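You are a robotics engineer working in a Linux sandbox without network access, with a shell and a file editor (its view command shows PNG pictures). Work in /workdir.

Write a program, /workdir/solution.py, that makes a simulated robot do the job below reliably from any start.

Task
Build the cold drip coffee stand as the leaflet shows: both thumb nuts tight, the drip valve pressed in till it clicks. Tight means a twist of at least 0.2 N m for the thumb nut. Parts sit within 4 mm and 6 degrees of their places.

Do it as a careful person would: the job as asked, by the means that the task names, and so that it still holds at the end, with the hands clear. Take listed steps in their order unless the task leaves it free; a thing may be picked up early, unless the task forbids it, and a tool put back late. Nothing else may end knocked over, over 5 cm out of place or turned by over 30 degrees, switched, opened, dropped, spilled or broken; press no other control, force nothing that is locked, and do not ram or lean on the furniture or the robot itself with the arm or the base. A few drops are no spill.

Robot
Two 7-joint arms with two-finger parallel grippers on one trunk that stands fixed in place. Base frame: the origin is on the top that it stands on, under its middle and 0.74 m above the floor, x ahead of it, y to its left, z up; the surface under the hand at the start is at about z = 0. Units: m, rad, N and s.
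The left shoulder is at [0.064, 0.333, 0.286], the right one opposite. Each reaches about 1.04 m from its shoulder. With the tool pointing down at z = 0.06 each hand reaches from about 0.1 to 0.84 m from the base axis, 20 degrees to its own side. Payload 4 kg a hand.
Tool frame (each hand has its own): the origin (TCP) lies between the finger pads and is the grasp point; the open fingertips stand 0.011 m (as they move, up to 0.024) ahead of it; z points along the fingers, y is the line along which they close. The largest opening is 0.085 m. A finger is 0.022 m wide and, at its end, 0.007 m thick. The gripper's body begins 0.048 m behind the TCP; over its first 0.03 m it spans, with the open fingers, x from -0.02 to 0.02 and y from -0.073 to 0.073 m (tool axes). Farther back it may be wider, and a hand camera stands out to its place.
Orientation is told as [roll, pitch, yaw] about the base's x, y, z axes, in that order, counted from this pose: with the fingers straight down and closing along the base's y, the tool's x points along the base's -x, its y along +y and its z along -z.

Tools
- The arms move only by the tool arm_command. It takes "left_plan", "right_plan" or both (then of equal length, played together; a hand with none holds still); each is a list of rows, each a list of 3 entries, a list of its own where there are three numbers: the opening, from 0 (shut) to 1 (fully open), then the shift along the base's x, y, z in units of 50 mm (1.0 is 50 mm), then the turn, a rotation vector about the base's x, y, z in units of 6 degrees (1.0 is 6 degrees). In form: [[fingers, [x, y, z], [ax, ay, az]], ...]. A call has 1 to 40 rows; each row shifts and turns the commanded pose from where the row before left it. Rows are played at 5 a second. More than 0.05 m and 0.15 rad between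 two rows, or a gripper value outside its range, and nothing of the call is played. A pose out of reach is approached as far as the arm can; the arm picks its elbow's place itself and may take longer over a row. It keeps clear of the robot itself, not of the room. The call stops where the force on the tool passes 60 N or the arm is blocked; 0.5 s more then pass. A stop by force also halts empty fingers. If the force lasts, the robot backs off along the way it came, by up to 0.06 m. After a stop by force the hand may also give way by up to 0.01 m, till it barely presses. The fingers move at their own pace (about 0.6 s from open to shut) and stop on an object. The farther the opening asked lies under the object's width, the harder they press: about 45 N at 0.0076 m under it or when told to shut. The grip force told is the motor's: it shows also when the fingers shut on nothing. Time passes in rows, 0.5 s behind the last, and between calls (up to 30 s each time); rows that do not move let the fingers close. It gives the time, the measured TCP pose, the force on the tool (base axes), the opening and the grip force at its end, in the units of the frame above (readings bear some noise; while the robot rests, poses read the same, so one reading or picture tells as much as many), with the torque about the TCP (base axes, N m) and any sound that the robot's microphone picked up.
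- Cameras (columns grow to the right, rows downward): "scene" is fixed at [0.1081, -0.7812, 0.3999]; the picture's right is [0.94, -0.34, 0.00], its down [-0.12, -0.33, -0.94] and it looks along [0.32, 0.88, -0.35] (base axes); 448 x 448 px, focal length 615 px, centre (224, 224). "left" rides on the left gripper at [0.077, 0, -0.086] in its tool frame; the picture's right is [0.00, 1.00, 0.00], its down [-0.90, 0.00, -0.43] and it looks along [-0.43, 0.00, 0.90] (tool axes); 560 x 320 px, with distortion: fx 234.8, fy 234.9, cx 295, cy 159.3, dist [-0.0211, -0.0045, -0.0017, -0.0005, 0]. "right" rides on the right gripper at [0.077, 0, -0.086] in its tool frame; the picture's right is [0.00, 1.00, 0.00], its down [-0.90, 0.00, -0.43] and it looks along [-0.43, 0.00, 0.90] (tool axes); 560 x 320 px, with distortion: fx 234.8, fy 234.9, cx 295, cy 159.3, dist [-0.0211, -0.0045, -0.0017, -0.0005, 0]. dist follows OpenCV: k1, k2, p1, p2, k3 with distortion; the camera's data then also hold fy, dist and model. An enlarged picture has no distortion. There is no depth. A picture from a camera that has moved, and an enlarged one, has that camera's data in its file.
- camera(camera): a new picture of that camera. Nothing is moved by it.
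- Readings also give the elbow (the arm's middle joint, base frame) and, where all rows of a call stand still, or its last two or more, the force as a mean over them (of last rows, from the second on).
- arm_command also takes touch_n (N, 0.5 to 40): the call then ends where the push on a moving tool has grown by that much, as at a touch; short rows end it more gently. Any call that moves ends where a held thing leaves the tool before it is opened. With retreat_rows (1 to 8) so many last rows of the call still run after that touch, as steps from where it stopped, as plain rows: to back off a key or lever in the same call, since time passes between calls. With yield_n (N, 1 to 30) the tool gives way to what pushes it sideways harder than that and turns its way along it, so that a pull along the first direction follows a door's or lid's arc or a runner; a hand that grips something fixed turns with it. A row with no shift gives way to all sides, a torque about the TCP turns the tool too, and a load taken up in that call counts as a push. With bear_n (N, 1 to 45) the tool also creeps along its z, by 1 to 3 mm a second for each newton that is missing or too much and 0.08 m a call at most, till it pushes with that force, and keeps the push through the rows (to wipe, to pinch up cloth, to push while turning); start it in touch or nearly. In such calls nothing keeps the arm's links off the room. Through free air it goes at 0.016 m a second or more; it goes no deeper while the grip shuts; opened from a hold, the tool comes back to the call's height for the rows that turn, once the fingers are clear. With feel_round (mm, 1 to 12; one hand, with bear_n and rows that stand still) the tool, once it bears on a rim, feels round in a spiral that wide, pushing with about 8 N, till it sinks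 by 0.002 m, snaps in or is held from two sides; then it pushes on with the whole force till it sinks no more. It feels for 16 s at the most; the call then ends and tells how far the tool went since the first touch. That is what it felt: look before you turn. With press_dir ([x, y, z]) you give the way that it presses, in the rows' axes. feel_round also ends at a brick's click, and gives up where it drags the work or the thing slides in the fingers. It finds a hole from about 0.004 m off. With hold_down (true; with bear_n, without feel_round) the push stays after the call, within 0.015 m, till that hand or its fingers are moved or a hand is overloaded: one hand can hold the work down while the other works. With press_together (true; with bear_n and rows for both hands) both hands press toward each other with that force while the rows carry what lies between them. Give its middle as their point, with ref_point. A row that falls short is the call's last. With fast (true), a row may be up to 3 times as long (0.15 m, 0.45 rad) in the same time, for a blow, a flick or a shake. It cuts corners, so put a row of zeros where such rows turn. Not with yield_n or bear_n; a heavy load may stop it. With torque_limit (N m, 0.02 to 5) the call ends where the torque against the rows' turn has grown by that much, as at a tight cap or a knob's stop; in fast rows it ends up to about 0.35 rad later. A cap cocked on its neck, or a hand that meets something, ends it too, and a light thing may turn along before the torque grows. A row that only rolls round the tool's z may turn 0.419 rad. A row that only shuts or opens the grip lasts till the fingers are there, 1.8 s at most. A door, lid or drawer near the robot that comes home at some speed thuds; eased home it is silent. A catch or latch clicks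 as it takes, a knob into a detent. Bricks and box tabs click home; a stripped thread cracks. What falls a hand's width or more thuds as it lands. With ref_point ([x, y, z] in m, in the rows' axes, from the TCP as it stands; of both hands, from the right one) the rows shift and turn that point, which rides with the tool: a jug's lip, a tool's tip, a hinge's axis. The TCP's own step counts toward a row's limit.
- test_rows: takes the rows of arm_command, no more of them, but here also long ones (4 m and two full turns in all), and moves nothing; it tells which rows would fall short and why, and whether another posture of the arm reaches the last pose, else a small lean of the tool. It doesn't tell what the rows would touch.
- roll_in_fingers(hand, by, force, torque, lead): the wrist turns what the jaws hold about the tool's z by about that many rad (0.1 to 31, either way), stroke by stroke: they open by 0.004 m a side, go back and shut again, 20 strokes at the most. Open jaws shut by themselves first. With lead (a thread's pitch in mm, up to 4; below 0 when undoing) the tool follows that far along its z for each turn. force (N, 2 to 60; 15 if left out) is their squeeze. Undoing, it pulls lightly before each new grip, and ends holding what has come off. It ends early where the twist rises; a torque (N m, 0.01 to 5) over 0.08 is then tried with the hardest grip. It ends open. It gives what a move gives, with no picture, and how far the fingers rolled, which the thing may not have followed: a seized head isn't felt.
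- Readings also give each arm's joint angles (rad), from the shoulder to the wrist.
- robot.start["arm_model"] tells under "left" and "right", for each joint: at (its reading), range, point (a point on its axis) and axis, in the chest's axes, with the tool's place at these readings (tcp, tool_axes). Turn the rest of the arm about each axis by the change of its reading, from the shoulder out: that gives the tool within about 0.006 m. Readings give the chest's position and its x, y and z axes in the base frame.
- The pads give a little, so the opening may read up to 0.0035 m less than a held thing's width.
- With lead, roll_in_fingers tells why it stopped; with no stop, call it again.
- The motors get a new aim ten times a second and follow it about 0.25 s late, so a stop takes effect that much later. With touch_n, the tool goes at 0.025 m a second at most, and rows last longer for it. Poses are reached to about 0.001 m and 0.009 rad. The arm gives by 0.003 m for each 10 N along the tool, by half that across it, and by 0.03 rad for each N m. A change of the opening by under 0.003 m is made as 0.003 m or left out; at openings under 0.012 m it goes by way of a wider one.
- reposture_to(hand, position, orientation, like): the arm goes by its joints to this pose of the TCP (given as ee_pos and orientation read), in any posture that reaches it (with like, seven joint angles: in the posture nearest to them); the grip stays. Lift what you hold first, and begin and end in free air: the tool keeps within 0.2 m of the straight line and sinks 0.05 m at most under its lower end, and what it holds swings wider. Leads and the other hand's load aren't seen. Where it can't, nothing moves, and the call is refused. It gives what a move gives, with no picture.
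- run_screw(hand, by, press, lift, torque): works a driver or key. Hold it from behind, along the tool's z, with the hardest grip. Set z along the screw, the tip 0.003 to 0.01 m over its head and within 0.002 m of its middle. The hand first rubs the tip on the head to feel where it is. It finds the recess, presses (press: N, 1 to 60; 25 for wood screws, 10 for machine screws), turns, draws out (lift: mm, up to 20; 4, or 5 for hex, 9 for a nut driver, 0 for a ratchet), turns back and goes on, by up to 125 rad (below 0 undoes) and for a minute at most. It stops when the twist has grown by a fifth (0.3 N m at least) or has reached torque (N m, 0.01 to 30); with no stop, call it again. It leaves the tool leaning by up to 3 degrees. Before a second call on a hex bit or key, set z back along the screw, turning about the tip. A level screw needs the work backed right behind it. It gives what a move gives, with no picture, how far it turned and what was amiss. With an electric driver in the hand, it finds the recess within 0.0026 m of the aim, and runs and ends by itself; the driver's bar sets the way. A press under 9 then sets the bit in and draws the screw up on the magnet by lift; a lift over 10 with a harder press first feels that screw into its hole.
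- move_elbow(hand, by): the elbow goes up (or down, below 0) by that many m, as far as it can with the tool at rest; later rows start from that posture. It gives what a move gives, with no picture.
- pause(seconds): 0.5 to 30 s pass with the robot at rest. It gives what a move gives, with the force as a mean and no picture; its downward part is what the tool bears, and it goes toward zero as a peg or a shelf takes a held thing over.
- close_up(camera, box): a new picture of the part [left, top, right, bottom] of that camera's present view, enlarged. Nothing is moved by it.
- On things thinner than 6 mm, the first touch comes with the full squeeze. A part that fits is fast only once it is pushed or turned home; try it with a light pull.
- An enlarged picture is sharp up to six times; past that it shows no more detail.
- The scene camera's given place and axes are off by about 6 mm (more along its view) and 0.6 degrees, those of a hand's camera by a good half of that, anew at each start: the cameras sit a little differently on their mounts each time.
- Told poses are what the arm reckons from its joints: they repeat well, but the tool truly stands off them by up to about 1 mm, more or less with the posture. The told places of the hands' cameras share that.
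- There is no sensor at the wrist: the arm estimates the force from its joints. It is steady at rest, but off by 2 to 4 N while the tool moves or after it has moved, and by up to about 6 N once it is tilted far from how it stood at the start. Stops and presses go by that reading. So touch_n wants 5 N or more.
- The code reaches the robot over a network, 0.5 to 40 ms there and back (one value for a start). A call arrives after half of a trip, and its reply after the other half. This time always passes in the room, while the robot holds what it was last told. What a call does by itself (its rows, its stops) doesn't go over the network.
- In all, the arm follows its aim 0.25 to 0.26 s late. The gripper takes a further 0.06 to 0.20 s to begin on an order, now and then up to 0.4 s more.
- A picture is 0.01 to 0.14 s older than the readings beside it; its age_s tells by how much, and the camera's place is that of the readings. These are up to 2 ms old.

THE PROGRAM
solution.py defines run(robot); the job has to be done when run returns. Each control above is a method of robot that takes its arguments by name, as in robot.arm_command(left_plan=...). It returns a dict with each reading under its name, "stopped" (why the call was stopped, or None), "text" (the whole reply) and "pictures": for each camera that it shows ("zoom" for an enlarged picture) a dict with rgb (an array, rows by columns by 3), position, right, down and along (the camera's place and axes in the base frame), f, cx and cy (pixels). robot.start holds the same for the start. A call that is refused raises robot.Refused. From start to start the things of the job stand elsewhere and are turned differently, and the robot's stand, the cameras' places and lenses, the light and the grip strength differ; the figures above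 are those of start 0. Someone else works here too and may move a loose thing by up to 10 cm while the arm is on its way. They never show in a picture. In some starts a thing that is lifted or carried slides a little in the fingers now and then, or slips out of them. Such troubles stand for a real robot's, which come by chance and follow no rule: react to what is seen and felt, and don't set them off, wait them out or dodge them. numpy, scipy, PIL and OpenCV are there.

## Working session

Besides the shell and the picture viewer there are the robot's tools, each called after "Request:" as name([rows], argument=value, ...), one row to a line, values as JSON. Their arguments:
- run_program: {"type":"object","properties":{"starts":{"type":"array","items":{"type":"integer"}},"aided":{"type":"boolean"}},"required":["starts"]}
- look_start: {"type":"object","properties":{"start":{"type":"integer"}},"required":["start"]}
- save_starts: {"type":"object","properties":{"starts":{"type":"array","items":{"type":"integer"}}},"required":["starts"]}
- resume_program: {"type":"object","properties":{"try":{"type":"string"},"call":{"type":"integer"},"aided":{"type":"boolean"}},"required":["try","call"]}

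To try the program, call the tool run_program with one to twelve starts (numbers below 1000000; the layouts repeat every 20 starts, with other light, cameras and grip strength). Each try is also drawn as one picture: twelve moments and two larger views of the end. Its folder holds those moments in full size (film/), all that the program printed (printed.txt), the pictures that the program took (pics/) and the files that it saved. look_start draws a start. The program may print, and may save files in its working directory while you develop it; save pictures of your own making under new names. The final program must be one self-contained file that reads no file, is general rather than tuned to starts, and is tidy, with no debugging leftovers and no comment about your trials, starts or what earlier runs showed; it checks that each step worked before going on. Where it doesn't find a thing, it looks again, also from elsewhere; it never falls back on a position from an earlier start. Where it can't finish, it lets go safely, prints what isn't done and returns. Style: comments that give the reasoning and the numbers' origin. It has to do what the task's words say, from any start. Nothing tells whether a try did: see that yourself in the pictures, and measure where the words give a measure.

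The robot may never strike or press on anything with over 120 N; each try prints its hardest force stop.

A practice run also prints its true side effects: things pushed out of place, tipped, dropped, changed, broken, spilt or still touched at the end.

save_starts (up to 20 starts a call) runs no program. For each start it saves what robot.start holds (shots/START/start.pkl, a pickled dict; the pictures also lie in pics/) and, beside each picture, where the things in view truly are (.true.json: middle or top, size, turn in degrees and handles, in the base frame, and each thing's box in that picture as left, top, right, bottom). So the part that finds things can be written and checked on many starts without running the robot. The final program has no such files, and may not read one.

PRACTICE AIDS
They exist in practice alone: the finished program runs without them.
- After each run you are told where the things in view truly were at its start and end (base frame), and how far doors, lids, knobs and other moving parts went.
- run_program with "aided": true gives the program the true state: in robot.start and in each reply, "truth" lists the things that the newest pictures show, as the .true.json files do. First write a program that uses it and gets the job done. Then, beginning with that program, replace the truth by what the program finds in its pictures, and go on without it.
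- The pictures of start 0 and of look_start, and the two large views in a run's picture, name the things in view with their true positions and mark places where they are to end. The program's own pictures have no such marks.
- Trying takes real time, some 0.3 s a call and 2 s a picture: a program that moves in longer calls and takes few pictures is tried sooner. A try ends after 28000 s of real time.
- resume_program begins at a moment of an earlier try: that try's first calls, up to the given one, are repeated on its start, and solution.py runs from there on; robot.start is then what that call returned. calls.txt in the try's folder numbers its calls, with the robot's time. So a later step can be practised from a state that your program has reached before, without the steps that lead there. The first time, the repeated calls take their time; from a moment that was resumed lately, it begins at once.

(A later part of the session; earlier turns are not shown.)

```bash
cd /workdir && cat src/d_motion.py src/e_plan.py
```

```text
# ----------------------------------------------------------------------------
# Moving an arm
# ----------------------------------------------------------------------------

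# What is fixed, from pictures of the room and with some centimetres to spare: the wall
# ahead with its shelf, the wall to the left, and the post that stands between the arms.
ROOM = [box(780, 900, -1000, 1000, 0, 1200), box(635, 800, -1000, 250, 555, 780),
        box(720, 800, -1000, 250, 450, 560), box(-300, 900, 770, 900, 0, 1200),
        cylinder(50, 0, 75), box(-125, 80, -35, 35, 60, 135),
        bar((0, 0, 100), (-400, 0, 1000), radius=28)]
ROW_SHIFT, ROW_TURN = 0.045, 0.135      # a tenth under what one row may do
LINK_RADIUS = 0.055


def steps_between(A, B, shift, turn):
    """Poses on the straight way from A (left out) to B."""
    d, w = B[:3, 3] - A[:3, 3], turn_between(A, B)
    n = int(max(1, np.ceil(np.linalg.norm(d) / shift), np.ceil(np.linalg.norm(w) / turn)))
    return [frame(A[:3, 3] + d * k / n, rot_of(w * k / n) @ A[:3, :3]) for k in range(1, n + 1)]


class Outline:
    """Points on the hand, and on what it carries, to test poses with."""

    _skins = {}

    def __init__(self, width, load=None):
        key = round(width, 3)
        if key not in self._skins:
            self._skins[key] = [np.vstack([s.skin() for s in solids(key)])
                                for solids in (hand_solids, finger_solids)]
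        self.body, self.fingers = self._skins[key]
        self.points = np.vstack(self._skins[key] + ([] if load is None else [load]))


class Arm:
    def __init__(self, robot, name):
        self.robot, self.name = robot, name
        self.chain = Chain(robot.start, name)
        self.other, self.load = None, None
        self.note(robot.start)
        self.aim = self.pose            # rows count from the commanded pose
        self.opening = self.width
        self.camera = Camera(self, robot.start["pictures"][name])

    def note(self, reply):
        def get(key):
            return np.array(reply[f"{self.name}_{key}"], float)

        turn = Rotation.from_euler("xyz", get("orientation")).as_matrix()
        pose = frame(get("ee_pos"), turn @ FINGERS_DOWN)
        if self.load:
            self.load.pose = pose @ inverse(self.pose) @ self.load.pose
        self.pose = pose
        self.width = float(get("gripper_width"))
        self.force, self.torque = get("wrist_force"), get("ft_torque")
        self.elbow = get("elbow")
        self.angles = get("joint angles") * self.chain.signs
        return reply

    def solids(self):
        """This arm as it stands, for the other arm to keep clear of."""
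        wrist = self.pose[:3, 3] - self.chain.hand * self.pose[:3, 2]
        joints = np.array([self.chain.shoulder, self.elbow, wrist]) / MM
        links = [bar(a, b, radius=60) for a, b in zip(joints, joints[1:])]
        return links + [self.foot(), cylinder(100, -370, 25).moved(self.pose)]

    def hand_screens(self, T):
        hand = finger_solids(self.width) + [s for s in hand_solids(self.width) if s.high[2] > -0.07]
        return [s.moved(T) for s in hand]

    def screens(self):
        """What of the robot can stand between this hand's camera and the table."""
        return self.hand_screens(self.pose) + self.solids()[:3] + self.other.solids() + ROOM[-3:]

    def foot(self):
        x, y, z = self.chain.shoulder / MM
        return cylinder(52, 0, z + 50, x, y)

    def link_gap(self, T, solids, most):
        """Clearance of wrist and forearm, at this pose of the tool, from the solids."""
        elbow = self.chain.forward(self.chain.angles(T))[1]
        wrist = T[:3, 3] - self.chain.hand * T[:3, 2]
        axis = unit(np.cross(T[:3, 2], elbow - wrist))      # the wrist's housing bulges along its axis
        links = np.vstack([np.linspace(wrist + 0.08 * T[:3, 2], wrist, 4), np.linspace(wrist, elbow, 10),
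                           wrist + 0.02 * axis, wrist - 0.02 * axis])
        return gap_between(links, solids, most + LINK_RADIUS) - LINK_RADIUS

    def gap(self, T, outline, solids, most=0.03):
        """Clearance of hand and forearm at this pose from the solids, the room and the robot."""
        solids = solids + ROOM + self.other.solids()
        most = min(most, apply(T, outline.body)[:, 2].min())
        most = gap_between(apply(T, outline.points), solids + [self.foot()], most)
        return self.link_gap(T, solids, most) if most > 0 else most

    def slack(self, T):
        """How far the nearest joint is from its end at this pose; below 0 it is out of reach."""
        a = self.chain.angles(T)
        if np.linalg.norm(self.chain.forward(a)[0][:3, 3] - T[:3, 3]) > 1e-4:
            return -1.0
        return self.chain.slack(a)

    def play(self, poses, opening=None, still=0, **options):
        """Sends the poses as rows, and `still` rows of rest after them."""
        if opening is not None:
            self.opening = float(np.clip(opening, 0, FULL_OPEN))
        grip = min(1.0, self.opening / FULL_OPEN)
        poses = list(poses)
        poses += [poses[-1] if poses else self.aim] * still
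        for first in range(0, len(poses), 40):
            rows = []
            for T in poses[first:first + 40]:
                rows.append([grip, ((T[:3, 3] - self.aim[:3, 3]) / 0.05).tolist(),
                             (turn_between(self.aim, T) / (6 * DEG)).tolist()])
                self.aim = T
            reply = self.note(self.robot.arm_command(**{self.name + "_plan": rows}, **options))
            # Poses are reached to 1 mm and 0.009 rad. Well beyond that, the command has
            # been cut short, and the next rows count from where the tool is.
            cut_short = reply["stopped"] or self.off(self.aim, 4 * MM, 0.03)
            if cut_short:
                "changed by as much" in reply["text"] or note("short", (self.aim[:3, 3] - self.pose[:3, 3]) / MM, reply["stopped"])
                self.aim = self.pose
            self.check_load()
            if cut_short:
                break
        return reply

    def check_load(self):
        if self.load and self.width < self.held_width - 4 * MM:
            part, self.load = self.load, None
            raise Trouble(f"the {part.kind.name} has slipped out of the fingers")

    def straighten(self):
        """The arm lets its elbow drift sideways. This puts it back on top, where the planning has it."""
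        planned = self.chain.angles(self.aim)
        note("posture", self.name, self.angles, planned[[1, 6]], (self.elbow - self.chain.forward(planned)[1]) / MM)
        if abs(self.angles[2]) < 0.25:
            return
        with contextlib.suppress(self.robot.Refused):
            if abs(planned[1]) > 0.25 and planned[1] * self.angles[1] > 0:
                self.note(self.robot.move_elbow(hand=self.name, by=0.3))
            else:
                # With the upper arm upright, the elbow's height does not settle the joints.
                orientation = Rotation.from_matrix(self.aim[:3, :3] @ FINGERS_DOWN).as_euler("xyz")
                self.note(self.robot.reposture_to(hand=self.name, position=self.aim[:3, 3].tolist(),
                                                  orientation=orientation.tolist(),
                                                  like=(planned * self.chain.signs).tolist()))
        note("   now", self.angles, (self.elbow - self.chain.forward(planned)[1]) / MM, (self.pose[:3, 3] - self.aim[:3, 3]) / MM)
        self.check_load()

    def off(self, T, shift, turn):
        return (np.linalg.norm(T[:3, 3] - self.pose[:3, 3]) > shift
                or np.linalg.norm(turn_between(self.pose, T)) > turn)

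    def line(self, T, opening=None, speed=0.15, still=0, **options):
        """Straight to T at this speed (m/s; rows are played at 5 a second)."""
        poses = steps_between(self.aim, T, min(speed / 5, ROW_SHIFT), ROW_TURN)
        return self.play(poses, opening, still, **options)

    def grip(self, opening):
        return self.play([], opening, still=2)

    def rise(self, T, height, inward):
        """Joint angles on the way up from T and in toward the shoulder, giving way where a joint would end."""
        low, high = self.chain.limits()
        low[:6], high[:6], low[6], high[6] = low[:6] + 0.08, high[:6] - 0.08, -9, 9
        first = self.chain.angles(T)
        low, high = np.minimum(low, first), np.maximum(high, first)
        shift = UP * (height - T[2, 3]) + inward * unit((self.chain.shoulder - T[:3, 3]) * [1, 1, 0])
        way = np.array([self.chain.angles(shifted(T, k * shift))
                        for k in np.linspace(0, 1, int(np.ceil(np.linalg.norm(shift) / 0.02)) + 1)])
        return np.clip(np.unwrap(way, axis=0), low, high)

    def route(self, goal, outline, solids, deck):
        """A clear way to the goal: up, across above the deck's height, and down; the lowest that will do."""
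        ends = self.aim, goal
        aloft = solids + [box(0, 800, -800, 800, -100, deck / MM - 20)]

        def clear(way, near, need):
            return all(self.gap(self.chain.forward(a)[0], outline, near, need + MM) >= need for a in way)

        @functools.cache
        def leg(end, height, inward):
            way = self.rise(ends[end], height, inward)
            need = np.clip(self.gap(ends[end], outline, solids) - 2 * MM, -MM / 2, 0.01)
            return way if clear(way[1:], solids, need) else None

        tops = [{(max(z, T[2, 3]), inward) for z in (0, *np.arange(0.22, 0.55, 0.06)) for inward in (0, 0.12)}
                for T in ends]
        for up, down in sorted(itertools.product(*tops), key=lambda pair: np.sum(pair)):
            out, back = leg(0, *up), leg(1, *down)
            if out is None or back is None:
                continue
            # The last joint cannot pass its ends: count it from where it really stands.
            out[:, 6] += 2 * np.pi * np.round((self.angles[6] - out[0, 6]) / (2 * np.pi))
            change = np.abs(back[-1] - out[-1]) @ [0.6, 0.7, 0, 0.6, 0.4, 0.4, 0.15]
            across = np.linspace(out[-1], back[-1], int(change / 0.015) + 3)[1:-1]
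            if clear(across[::6], aloft, 0.02) and clear(across, aloft, 0.02):
                return [[self.chain.forward(a)[0] for a in way] for way in (out, across, back[::-1])]
        return None

    def follow(self, legs, opening=None):
        """Plays a route in rows as long as they may be, with the corners kept."""
        poses = [self.aim]
        for leg in legs:
            for k, T in enumerate(leg):
                if k + 1 == len(leg) or len(steps_between(poses[-1], leg[k + 1], ROW_SHIFT, ROW_TURN)) > 1:
                    poses += steps_between(poses[-1], T, ROW_SHIFT, ROW_TURN)
        return self.play(poses[1:], opening, still=2)


# ----------------------------------------------------------------------------
# Choosing how to hold a part
# ----------------------------------------------------------------------------

DECK = 0.14         # nothing that stands loose on the table is higher


class Hold:
    """A way to hold an upright part, in mm and degrees.

    The pads meet it `width` apart, at `height` on its axis (or `aside` of that toward the
    camera), `depth` behind the fingertips. They come `spare` wider and leave `loose` wider.
    A hold that is not `final` only serves to move the part on the table.
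    """

    def __init__(self, width, height, depth, tilt, aside=0, spare=20, loose=10, final=True):
        self.width, self.height, self.depth = width * MM, height * MM, depth * MM
        self.tilt, self.aside, self.final = tilt * DEG, aside * MM, final
        self.opening, self.release = self.width + spare * MM, self.width + loose * MM

    def tool(self, pose, heading):
        at = pose[:3, 3] + rot_z(heading) @ [-self.aside, 0, self.height]
        T = tool_pose(at, heading, self.tilt)
        return shifted(T, (self.depth - fingertip(self.width)) * T[:3, 2])


def holds(width, height, depth, tilts, **more):
    return [Hold(width, height, depth, tilt, **more) for tilt in tilts]


# In the order of preference. A long sleeve is held aslant, so that the rod passes the palm;
# the tips stay above a lid's flange and a shelf's underside, since those come to bear.
HOLDS = {
    LONG: holds(19, 104, 14, (45, 55, 38, -65, -75)),
    SHORT: holds(19, 69, 14, (45, 35, 55, 20, -65)),
    JUG: holds(58, 45, 9, (0, 20, -20, 35, -35, 50, -50), spare=16, loose=7),
    SHELF: [Hold(56, 6, 4.5, tilt, aside, 14) for tilt in (0, 10, -10, 20, -20, 30, -30) for aside in (0, 20, -20)],
    CUP: holds(55, 55, 10, (0, 15, -15, 30, -30, 45, -45)),
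    FILTER: holds(12, 40, 4, (0,), loose=3.5) + holds(12, 39, 6, (25, -25, 40, -40), final=False),
    CUP_LID: holds(55, 11.5, 3, (0, 15, -15, 28, -28)),
    NUT: holds(27, 10, 6, (0,)) + holds(27, 10.5, 2.5, (20, -20, 30, -30, 40, -40), final=False),
    TANK: holds(55, 86, 11, (0, 15, -15, 30, -30, 45, -45)),
    VALVE: holds(22, 115, 6, (20, -20, 35, -35, 50, -50, 0)),
}
HOLDS[TANK_LID] = HOLDS[CUP_LID]


class Stance:
    """A pose of the tool at a part, the pose straight above from which it comes, and how roomy it is."""

    def __init__(self, pose, above, merit):
        self.pose, self.above, self.merit = pose, above, merit


def clearance(arm, T, outline, part, solids):
    """Least gap of the hand from the solids. The fingers may be at the part, and just above what it stands on."""
    tips = apply(T, outline.fingers)
    lowest = tips[:, 2].min()
    if lowest < 1 * MM:
        return 0.0
    beside = [s for s in solids if s.high[2] > lowest - 0.3 * MM
              and np.linalg.norm(s.pose[:2, 3] - part.pose[:2, 3]) > 3 * MM]
    gap = gap_between(tips, beside)
    gap = gap_between(apply(T, outline.body), solids, gap)
    # The hand is true to the part that it holds, so that 4 mm from it are as good as 12 from others.
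    gap = min(gap, 3 * gap_between(apply(T, outline.body), part.solids()))
    return arm.link_gap(T, solids, arm.gap(T, outline, [], gap)) if gap > 0 else gap


def best_stance(arm, hold, part, solids, lift, opening, better_than=0.0):
    """The heading with most room, if the hand comes down on the part by `lift` or more. Merit 1 is ample."""
    outline = Outline(opening)
    headings = np.arange(0, 360, 10) * DEG if part.kind.round else yaw_of(part.pose) + np.array([0, np.pi])
    options = []
    for heading in headings:
        T = hold.tool(part.pose, heading)
        rise = max(lift, DECK + 5 * MM - apply(T, outline.points)[:, 2].min())
        way = [shifted(T, UP * z) for z in np.linspace(0, rise, int(rise / 0.05) + 2)]
        slack = min(arm.slack(way[k]) for k in (0, len(way) // 2, -1))
        options.append((slack, way))
    best = None
    for slack, way in sorted(options, key=lambda option: -option[0]):
        merit = min(1.0, slack / 0.2)
        for T in way:
            if merit > better_than:
                merit = min(merit, clearance(arm, T, outline, part, solids) / (12 * MM))
        if merit > better_than:
            best, better_than = Stance(way[0], way[-1], merit), merit
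    return best
```

```bash
cd /workdir && cat src/f_task.py src/g_job.py
```

```text
# ----------------------------------------------------------------------------
# The table: what stands where, and getting about over it
# ----------------------------------------------------------------------------

KIT = (SHELF, SHELF, LONG, LONG, SHORT, SHORT, TANK, CUP, NUT, NUT, VALVE, CUP_LID, TANK_LID, FILTER, JUG)
# What a part rests in at the start, under the part's own frame; these stay where they are.
HOLDERS = {LONG: [cylinder(32, -10, 0), cylinder(4, 0, 20)], SHELF: [box(-51, 51, -45, 45, -12, 0)],
           VALVE: [cylinder(40, -5, 27)]}
HOLDERS[SHORT] = HOLDERS[LONG]
SIDE = {"left": 1, "right": -1}
SURE = 0.27


def viewpoint(arm, target, distance, heading, tilt):
    """The tool's pose that shows the target in the middle of what the fingers leave free."""
    T = tool_pose((0, 0, 0), heading, tilt)
    ray = tool_pose((0, 0, 0), heading, tilt + 10 * DEG)[:3, 2]
    return shifted(T, target - distance * ray - apply(T, arm.camera.mount[:3, 3]))


class Bench:
    def __init__(self, robot):
        self.robot = robot
        self.arms = [Arm(robot, name) for name in HANDS]
        self.arms[0].other, self.arms[1].other = self.arms[::-1]
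        self.base, self.leaflet, self.table = None, None, TABLE
        self.loose, self.fitted, self.holders = [], [], []

    def stand(self):
        return [self.base] + self.fitted

    def things(self):
        return [t for t in (self.base, self.leaflet) if t] + self.fitted + self.loose

    def solids(self, *without):
        return solids_of(t for t in self.things() if t not in without) + self.holders

    def park_pose(self, arm):
        return tool_pose((0.37, SIDE[arm.name] * 0.62, 0.40), -SIDE[arm.name] * 90 * DEG)

    def travel(self, arm, goal, opening=None):
        """Takes the tool, and what it holds, to the goal through free air."""
        width = arm.width if opening is None else max(opening, arm.width)
        outline = Outline(min(width, FULL_OPEN), arm.load and apply(inverse(arm.pose), arm.load.skin()))
        # Until all is found, anything may be as high as the rods.
        deck = DECK if self.leaflet else (ROD_TOP + 12) * MM
        for _ in range(3):
            legs = arm.route(goal, outline, self.solids(arm.load), deck)
            if legs is None:
                raise Trouble(f"the {arm.name} arm has no clear way")
            reply = arm.follow(legs, opening)
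            if reply["stopped"]:
                raise Trouble(f"the {arm.name} arm was stopped on its way: {reply['stopped']}")
            arm.straighten()
            if not arm.off(goal, 3 * MM, 0.03):
                return
        raise Trouble(f"the {arm.name} arm falls short")

    def park(self, arm):
        if arm.off(self.park_pose(arm), 0.02, 0.2):
            self.travel(arm, self.park_pose(arm))

    def can_be(self, arm, T):
        return arm.slack(T) > 0.05 and arm.gap(T, Outline(FULL_OPEN), self.solids()) > 0.02

    def views_of_table(self, arm, shift=0.0):
        self.park(arm.other)
        side, views = SIDE[arm.name], []
        for x, y in ((0.24, 0.50), (0.46, 0.46), (0.46, 0.18), (0.24, 0.12)):
            T = tool_pose((x + shift, side * (y - shift) + 0.02, 0.38), -side * 90 * DEG, -8 * DEG)
            if self.can_be(arm, T):
                self.travel(arm, T, FULL_OPEN)
                views.append(arm.camera.look())
        return views

    def calibrate(self, arm):
        """Looks at the base from above on four sides, and aslant from two."""
        self.park(arm.other)
        middle = self.base.pose[:3, 3] + UP * 0.13
        sights = [(k * 90, -12, 0.33) for k in range(4)] + [(90, 28, 0.40), (270, 28, 0.40)]
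        poses = [viewpoint(arm, middle, distance, yaw_of(self.base.pose) + heading * DEG, tilt * DEG)
                 for heading, tilt, distance in sights]
        views = []
        for T in sorted(poses, key=lambda T: arm.chain.angles(T)[6]):
            if self.can_be(arm, T):
                self.travel(arm, T, FULL_OPEN)
                views.append(arm.camera.look(self.base.skin(), 15 * MM))
        if not arm.camera.calibrate(views, self.base, []):
            raise Trouble(f"the {arm.name} camera does not make out the base")

    def identify(self, views, kinds, known):
        """Things of these kinds, as far as the views leave no doubt about them."""
        fixed = [arm.foot() for arm in self.arms] + ROOM
        found = []
        for kind in kinds:
            thing, sure = detect(views, kind, known + found, self.table, fixed)
            sure > 0.35 or note("detect", kind.name, thing and thing.pose[:2, 3], sure)
            if sure > SURE:
                found.append(thing)
        return found

    def survey(self):
        """Finds the base, calibrates the cameras on it, and finds all else."""
        for arm in sorted(self.arms, key=lambda arm: -abs(arm.pose[1, 3])):
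            arm.straighten()
            self.park(arm)
        seen = {arm: self.views_of_table(arm) for arm in self.arms}
        views = sum(seen.values(), [])
        self.table = table_top(views)
        self.base, = self.identify(views, [BASE], [])
        for arm in self.arms[::-1]:
            self.calibrate(arm)
            for view in seen[arm]:
                view.pose = view.pose @ arm.camera.error
        self.leaflet, *self.loose = self.identify(views, (LEAFLET, *KIT), [self.base])
        self.holders = [s.moved(t.pose) for t in self.loose for s in HOLDERS.get(t.kind, [])]


# ----------------------------------------------------------------------------
# The job
# ----------------------------------------------------------------------------

class Step:
    """A part's place, in mm: `x` along the base and its underside at `z`.

    It goes into, or over, a rim of this radius that a part of the kind `into` has at the height `mouth`.
    """

    def __init__(self, kind, x, z, into, mouth, radius):
        self.kind, self.into, self.mouth = kind, into, mouth * MM
        self.place = frame((x * MM, 0, z * MM))
        self.rims = np.vstack([ring(radius, mouth - z, at)[:, :3] for at in (RODS if kind is SHELF else [0])])


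LOWER = PLATE_TOP + 120 + 10        # the shelves' upper faces
UPPER = LOWER + 85 + 10
CUP_TOP, TANK_TOP = LOWER - FOOT + 68, UPPER - FOOT + 101

STEPS = [*(Step(LONG, x, PLATE_TOP, BASE, ROD_TOP, 4) for x in RODS),
         Step(JUG, 0, RECESS_FLOOR, BASE, PLATE_TOP, 31),
         Step(SHELF, 0, LOWER - 10, BASE, ROD_TOP, 4),
         Step(CUP, 0, LOWER - FOOT, SHELF, LOWER, 21.5),
         Step(FILTER, 0, LOWER - FOOT + FLOOR, CUP, CUP_TOP, 25),
         Step(CUP_LID, 0, CUP_TOP - 7, CUP, CUP_TOP, 25),
         *(Step(SHORT, x, LOWER, BASE, ROD_TOP, 4) for x in RODS),
         Step(SHELF, 0, UPPER - 10, BASE, ROD_TOP, 4),
         *(Step(NUT, x, UPPER, BASE, ROD_TOP, 4) for x in RODS),
         Step(TANK, 0, UPPER - FOOT, SHELF, UPPER, 21.5),
         Step(TANK_LID, 0, TANK_TOP - 7, TANK, TANK_TOP, 25),
         Step(VALVE, 0, TANK_TOP + 8 - 108, TANK_LID, TANK_TOP + 8, 8)]
TOUCH = 7.0


class Move:
    """One hand taking one part from one stance to another."""

    def __init__(self, arm, hold, part, goal, pick, put):
        self.arm, self.hold, self.part, self.goal, self.pick, self.put = arm, hold, part, goal, pick, put
        self.merit = min(pick.merit, put.merit)


class Planner(Bench):
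    def top(self):
        return max(s.high[2] for s in solids_of(self.stand()))

    def goal(self, step):
        """Where the part is to stand. What it goes into has play of its own."""
        goal = self.base.pose @ step.place
        if step.into is not BASE:
            goal[:2, 3] = self.host(step).pose[:2, 3]
        return goal

    def host(self, step):
        return [t for t in self.stand() if t.kind is step.into][-1]

    @contextlib.contextmanager
    def parked(self, arm):
        """Lets the arm count as parked while the other's moves are planned."""
        kept = arm.pose, arm.elbow
        arm.pose = self.park_pose(arm)
        arm.elbow = arm.chain.forward(arm.chain.angles(arm.pose))[1]
        yield
        arm.pose, arm.elbow = kept

    def plan(self, parts, goal, final, least=0.1, without=()):
        """The roomiest way to bring one of the parts to the goal; the first with enough room will do."""
        kind, best, puts = parts[0].kind, None, {}
        lift = self.top() + 0.025 - goal[2, 3] if final else 0.04
        for hold in HOLDS[kind]:
            for part in parts if hold.final or not final else []:
                solids = self.solids(part, *without)
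                for arm in sorted(self.arms, key=lambda arm: -SIDE[arm.name] * (part.pose[1, 3] - 0.03)):
                    with self.parked(arm.other):
                        pick = best_stance(arm, hold, part, solids, 0.04, hold.opening, least)
                        put = pick and best_stance(arm, hold, Thing(kind, goal), solids, lift, hold.release, least)
                    if put:
                        best = Move(arm, hold, part, goal, pick, put)
                        least = best.merit
            if least >= 0.75:
                break
        return best

    def free_spots(self, part):
        """Poses on the table with room round them, those that both arms reach best first."""
        points = np.mgrid[0.2:0.6:0.02, -0.36:0.44:0.02, 0.005:0.006].reshape(3, -1).T
        solids = self.solids(part) + ROOM
        room = np.min([np.minimum(s.filled().distance(points), s.filled().distance(points + UP * 0.06))
                       for s in solids], axis=0) - part.kind.radius
        merit = np.minimum(room, 0.06) - 0.15 * np.linalg.norm(points[:, :2] - [0.38, 0.03], axis=1)
        merit[room < 0.02] = -np.inf
        while merit.max() > -np.inf:
            point = points[merit.argmax()]
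            merit[np.linalg.norm(points - point, axis=1) < 0.07] = -np.inf
            for yaw in (0,) if part.kind.round else (0, 90, 45, 135):
                yield standing(*point[:2], 0, yaw * DEG)

    def plan_relay(self, parts, goal, least):
        """A move to a spot on the table, from which the part can be taken on to the goal."""
        best = None
        for part in parts:
            for spot in itertools.islice(self.free_spots(part), 16):
                onward = self.plan([Thing(part.kind, spot)], goal, True, least, [part])
                move = onward and self.plan([part], spot, False, least)
                if move:
                    best, least = move, min(move.merit, onward.merit)
                    if least >= 0.5:
                        return best
        return best

    def next_move(self, step):
        """The move that does the step, or one that makes way for that; and whether it is the former."""
        parts, goal = [t for t in self.loose if t.kind is step.kind], self.goal(step)
        move = self.plan(parts, goal, True)
        relay = (not move or move.merit < 0.25) and self.plan_relay(parts, goal, 1.5 * move.merit if move else 0.1)
        if not move and not relay:
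            raise Trouble(f"no hand finds room to fit the {step.kind.name}")
        return (relay, False) if relay else (move, True)


class Builder(Planner):
    def locate(self, arm, things, usual, utmost, view=None, pivot=None):
        """How the things stand off their believed pose in a close picture."""
        view = view or arm.camera.look(np.vstack([t.skin() for t in things]), 12 * MM)
        screens = solids_of(t for t in self.things() if t not in things)
        found = track([view], things, screens, usual, utmost, things[0].pose[:3, 3] if pivot is None else pivot)
        note("locate", things[0].kind.name, found, view, things, screens, arm, pivot)
        return found

    def lower(self, arm, by, speed=0.025, touch=TOUCH):
        """Goes straight down; tells whether something was touched on the way."""
        before = arm.aim
        reply = arm.line(shifted(arm.aim, -UP * by), speed=speed, touch_n=touch, still=1)
        if reply["stopped"]:
            arm.aim = shifted(before, UP * (arm.pose[2, 3] - before[2, 3]))
        note("lower", by / MM, bool(reply["stopped"]), (arm.pose[:3, 3] - before[:3, 3]) / MM, arm.force)
        return bool(reply["stopped"])

    def sink(self, arm, height, speed=0.025):
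        """Lowers the held part's underside to this height, or until it bears. Tells if it does.

        The force is only estimated, so a touch counts when a second try gets no further.
        """
        for _ in range(4):
            before = arm.pose[2, 3]
            if not self.lower(arm, arm.load.pose[2, 3] - height, speed):
                return False
            if before - arm.pose[2, 3] < 1.2 * MM:
                break
            speed = CREEP
        return True

    def lift(self, arm, height):
        reply = arm.line(shifted(arm.aim, UP * max(0, height - arm.aim[2, 3])), speed=0.1, still=1)
        if reply["stopped"]:
            raise Trouble(f"the {arm.name} arm was stopped as it rose: {reply['stopped']}")

    def in_hand(self, arm, view=None):
        """Corrects the held part's pose by a close picture: it may slide and swing between the pads."""
        part, none = arm.load, np.zeros(3)
        x, y, z = arm.pose[:3, :3].T
        slack = np.array([np.r_[6 * MM * x, none], np.r_[6 * MM * z, none], np.r_[none, 4 * DEG * y],
                          np.r_[0.4 * MM * y, none]])
        found = self.locate(arm, [part], slack * [[0.1], [0.1], [0.1], [1]], slack, view,
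                            arm.pose[:3, 3] + 0.012 * z)
        if found.support > 0.4:
            part.pose = found.moved @ part.pose

    def pick(self, move):
        arm, hold, part = move.arm, move.hold, move.part
        self.park(arm.other)
        self.travel(arm, move.pick.above, hold.opening)
        turn = (not part.kind.round) * DEG
        found = self.locate(arm, [part], on_table(1.5 * MM, turn), on_table(10 * MM, 4 * turn))
        if found.support < 0.4:
            raise Trouble(f"the {part.kind.name} is not where it was")
        part.pose = found.moved @ part.pose
        arm.line(found.moved @ move.pick.above)
        if self.lower(arm, arm.aim[2, 3] - move.pick.pose[2, 3]):
            raise Trouble(f"the fingers met something on their way to the {part.kind.name}")
        found = self.locate(arm, [part], on_table(0.7 * MM, turn / 2), on_table(5 * MM, 2 * turn))
        if found.support < 0.33:
            raise Trouble(f"the {part.kind.name} is not between the fingers")
        part.pose = found.moved @ part.pose
        arm.grip(0.0)
        note("grip", arm.width / MM, arm.force)
        if abs(arm.width - hold.width) > 4 * MM:
            raise Trouble(f"the fingers shut to {arm.width / MM:.0f} mm on the {part.kind.name}")
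        # The pads have drawn it to their middle, and square to them.
        y = arm.pose[:3, 1]
        part.pose = shifted(part.pose, y * (y @ (arm.pose[:3, 3] - part.pose[:3, 3])))
        if not part.kind.round:
            turn = (np.arctan2(y[1], y[0]) - yaw_of(part.pose)) % np.pi - np.pi / 2
            part.pose = part.pose @ frame(rot=rot_z(turn))
        arm.load, arm.held_width = part, arm.width
        self.lift(arm, move.pick.above[2, 3])
        self.in_hand(arm)

    @staticmethod
    def bringing(arm, goal, height):
        """The tool's pose at which the held part stands upright over the goal, its underside this high."""
        part = arm.load
        yaw = yaw_of(part.pose)
        if not part.kind.round:
            yaw += (yaw_of(goal) - yaw + np.pi / 2) % np.pi - np.pi / 2
        return standing(*goal[:2, 3], height, yaw) @ inverse(part.pose) @ arm.pose

    def let_go(self, move, goal):
        """Opens the hand, and looks whether the part stays at the goal."""
        arm, part = move.arm, move.part
        arm.load = None
        arm.grip(move.hold.release)
        part.pose = standing(*goal[:3, 3], yaw_of(part.pose if part.kind.round else goal))
        found = self.locate(arm, [part], np.eye(6)[:3] * 0.7 * MM, np.eye(6)[:3] * 5 * MM)
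        off = (found.moved @ part.pose - part.pose)[:3, 3]
        self.lift(arm, move.put.above[2, 3])
        part.pose = shifted(part.pose, off * [1, 1, 0])
        return found.support > 0.33 and np.linalg.norm(off) < 4 * MM

    def set_down(self, move):
        arm, goal = move.arm, move.goal
        self.travel(arm, move.put.above)
        self.in_hand(arm)
        arm.line(self.bringing(arm, goal, arm.load.pose[2, 3]))
        if self.sink(arm, goal[2, 3] + 4 * MM) or not self.sink(arm, goal[2, 3] - 5 * MM, CREEP):
            raise Trouble(f"the {move.part.kind.name} does not come to stand on the table")
        if not self.let_go(move, goal):
            raise Trouble(f"the {move.part.kind.name} does not stay where it was set down")

    def step_aside(self, arm, points):
        """Moves a little, if need be, so that the held part does not hide these points from the camera."""
        outline = Outline(arm.width, apply(inverse(arm.pose), arm.load.skin()))
        side = arm.pose[:3, 1]
        ahead = np.cross(side, UP)
        options = []
        for x, y, z in itertools.product((0, 0.03, 0.06), (0, 0.055, -0.055), (0, 0.03)):
            shift = x * ahead + y * side + z * UP
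            T = shifted(arm.aim, shift)
            if arm.slack(T) > 0.03 and arm.gap(T, outline, self.solids(arm.load)) > 12 * MM:
                hiding = Thing(arm.load.kind, shifted(arm.load.pose, shift)).solids()
                seen = arm.camera.foresee(T).shows(np.vstack([points + UP * 2 * MM, points + 5 * MM * ahead]), hiding)
                options.append((seen.mean() - 2 * np.linalg.norm(shift), tuple(shift)))
        shift = np.array(max(options, default=(0, (0, 0, 0)))[1])
        note("aside", shift / MM, max(options, default=(0,))[0])
        if shift.any():
            arm.line(shifted(arm.aim, shift), still=1)

    def find_stand(self, arm, step):
        """Checks that the stand is where it was, and corrects its pose by what shows of it."""
        tips = apply(self.base.pose, [(x * MM, 0, z * MM) for x in RODS for z in (LOWER, ROD_TOP)])
        points = np.vstack([tips, apply(self.goal(step), step.rims)])
        view, middle = arm.camera.look(points, 15 * MM), points.mean(0)
        found = self.locate(arm, self.stand(), ARM_ERROR, on_table(10 * MM, 3 * DEG), view, middle)
        if found.support < 0.45:
            raise Trouble("the stand is not where it was")
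        for thing in self.stand():
            thing.pose = level(found.moved, middle) @ thing.pose

    def find_mouth(self, arm, step, with_load=False):
        """Looks closely at where the part is to go in, and corrects that by it."""
        rims, host = apply(self.goal(step), step.rims), self.host(step)
        points = [rims + UP * 5 * MM, rims - UP * 22 * MM] + [arm.load.skin()] * with_load
        view, middle = arm.camera.look(np.vstack(points), 12 * MM), rims.mean(0)
        if with_load:
            self.in_hand(arm, view)
        found = self.locate(arm, [host], ARM_ERROR, on_table(4 * MM, (step.kind is SHELF) * DEG), view, middle)
        if found.support > 0.5 and found.points >= 25:
            for thing in self.stand() if host is self.base else [host]:
                thing.pose = level(found.moved, middle) @ thing.pose

    def insert(self, arm, step):
        """Brings the held part down through the mouth until it bears; tells how far above its seat that is."""
        part, seat = arm.load, step.place[2, 3]
        arm.line(self.bringing(arm, self.goal(step), step.mouth + 4 * MM), speed=0.03, still=1)
        note("shot", arm.camera.look(apply(self.goal(step), step.rims), 20 * MM), arm, self)
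        inside = step.mouth - 6 * MM
        if inside > seat + 10 * MM and (self.sink(arm, inside, CREEP) or self.sink(arm, seat + 4 * MM)):
            return part.pose[2, 3] - seat
        self.sink(arm, seat - 5 * MM, CREEP)
        return part.pose[2, 3] - seat

    def put(self, move, step):
        arm, part = move.arm, move.part
        self.travel(arm, move.put.above)
        self.find_stand(arm, step)
        height = part.pose[2, 3]
        if step.kind is not JUG:
            self.step_aside(arm, apply(self.goal(step), step.rims))
            self.find_mouth(arm, step)
        self.in_hand(arm)
        arm.line(self.bringing(arm, self.goal(step), height), still=1)
        if height > step.mouth + 40 * MM and self.sink(arm, step.mouth + 20 * MM):
            raise Trouble(f"the {part.kind.name} met something on its way down")
        self.find_mouth(arm, step, with_load=True)
        short = self.insert(arm, step)
        note("seat", short / MM, (part.pose[:2, 3] - self.goal(step)[:2, 3]) / MM)
        if step.kind is NUT:
            self.screw(arm, part)
        elif step.kind is VALVE:
            self.lower(arm, 15 * MM, CREEP, touch=35)
            note("valve", (part.pose[:3, 3] - self.goal(step)[:3, 3]) / MM)
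        elif abs(short) > 3 * MM:
            note(f"the {part.kind.name} stops {short / MM:.0f} mm short")
        goal = self.goal(step)
        self.loose.remove(part)
        self.fitted.append(part)
        if not self.let_go(move, goal):
            note("NOT SEEN IN PLACE")

    def screw(self, arm, part):
        arm.load = None
        for _ in range(6):
            reply = arm.note(self.robot.roll_in_fingers(hand=arm.name, by=31, force=15, torque=0.3, lead=1.25))
            arm.aim = arm.pose
            note("screw", reply["stopped"], arm.pose[:3, 3] / MM, arm.torque, arm.width / MM, {k: v for k, v in reply.items() if not k.startswith(("left_", "right_", "chest", "text", "truth"))})
            note("shot", arm.camera.look(part.skin(), 20 * MM), arm, self)
            if reply["stopped"]:
                break

    def do(self, step):
        for attempt in range(6):
            move, final = self.next_move(step)
            note("STEP", step.kind.name, final, move.arm.name, move.hold.tilt / DEG, move.hold.aside / MM, move.merit)
            home = move.part.pose
            try:
                self.pick(move)
            except Trouble as trouble:
                note("TROUBLE", trouble)
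                if move.arm.width > 3 * MM and move.arm.opening == 0:
                    self.lower(move.arm, move.arm.pose[2, 3] - move.pick.pose[2, 3])
                move.arm.grip(move.hold.opening)
                move.part.pose = home
                self.lift(move.arm, move.pick.above[2, 3])
                self.review()
                continue
            if final:
                return self.put(move, step)
            self.set_down(move)
        raise Trouble("gave up")

    def review(self):
        views = sum((self.views_of_table(arm) for arm in self.arms), [])
        kinds = [t.kind for t in self.loose]
        self.loose = self.identify(views, kinds, self.stand() + [self.leaflet])
        if len(self.loose) < len(kinds):
            raise Trouble("something is missing")


CREEP = 0.0075
# The hand is not quite where it is told, nor quite so turned.
ARM_ERROR = np.diag([0.8 * MM, 0.8 * MM, 0.4 * MM, 0.1 * DEG, 0.1 * DEG, 0.3 * DEG])


def level(moved, pivot):
    """What of a motion lies in the table's plane."""
    return motion(np.r_[(apply(moved, pivot) - pivot)[:2], 0, 0, 0, yaw_of(moved)], pivot)
```

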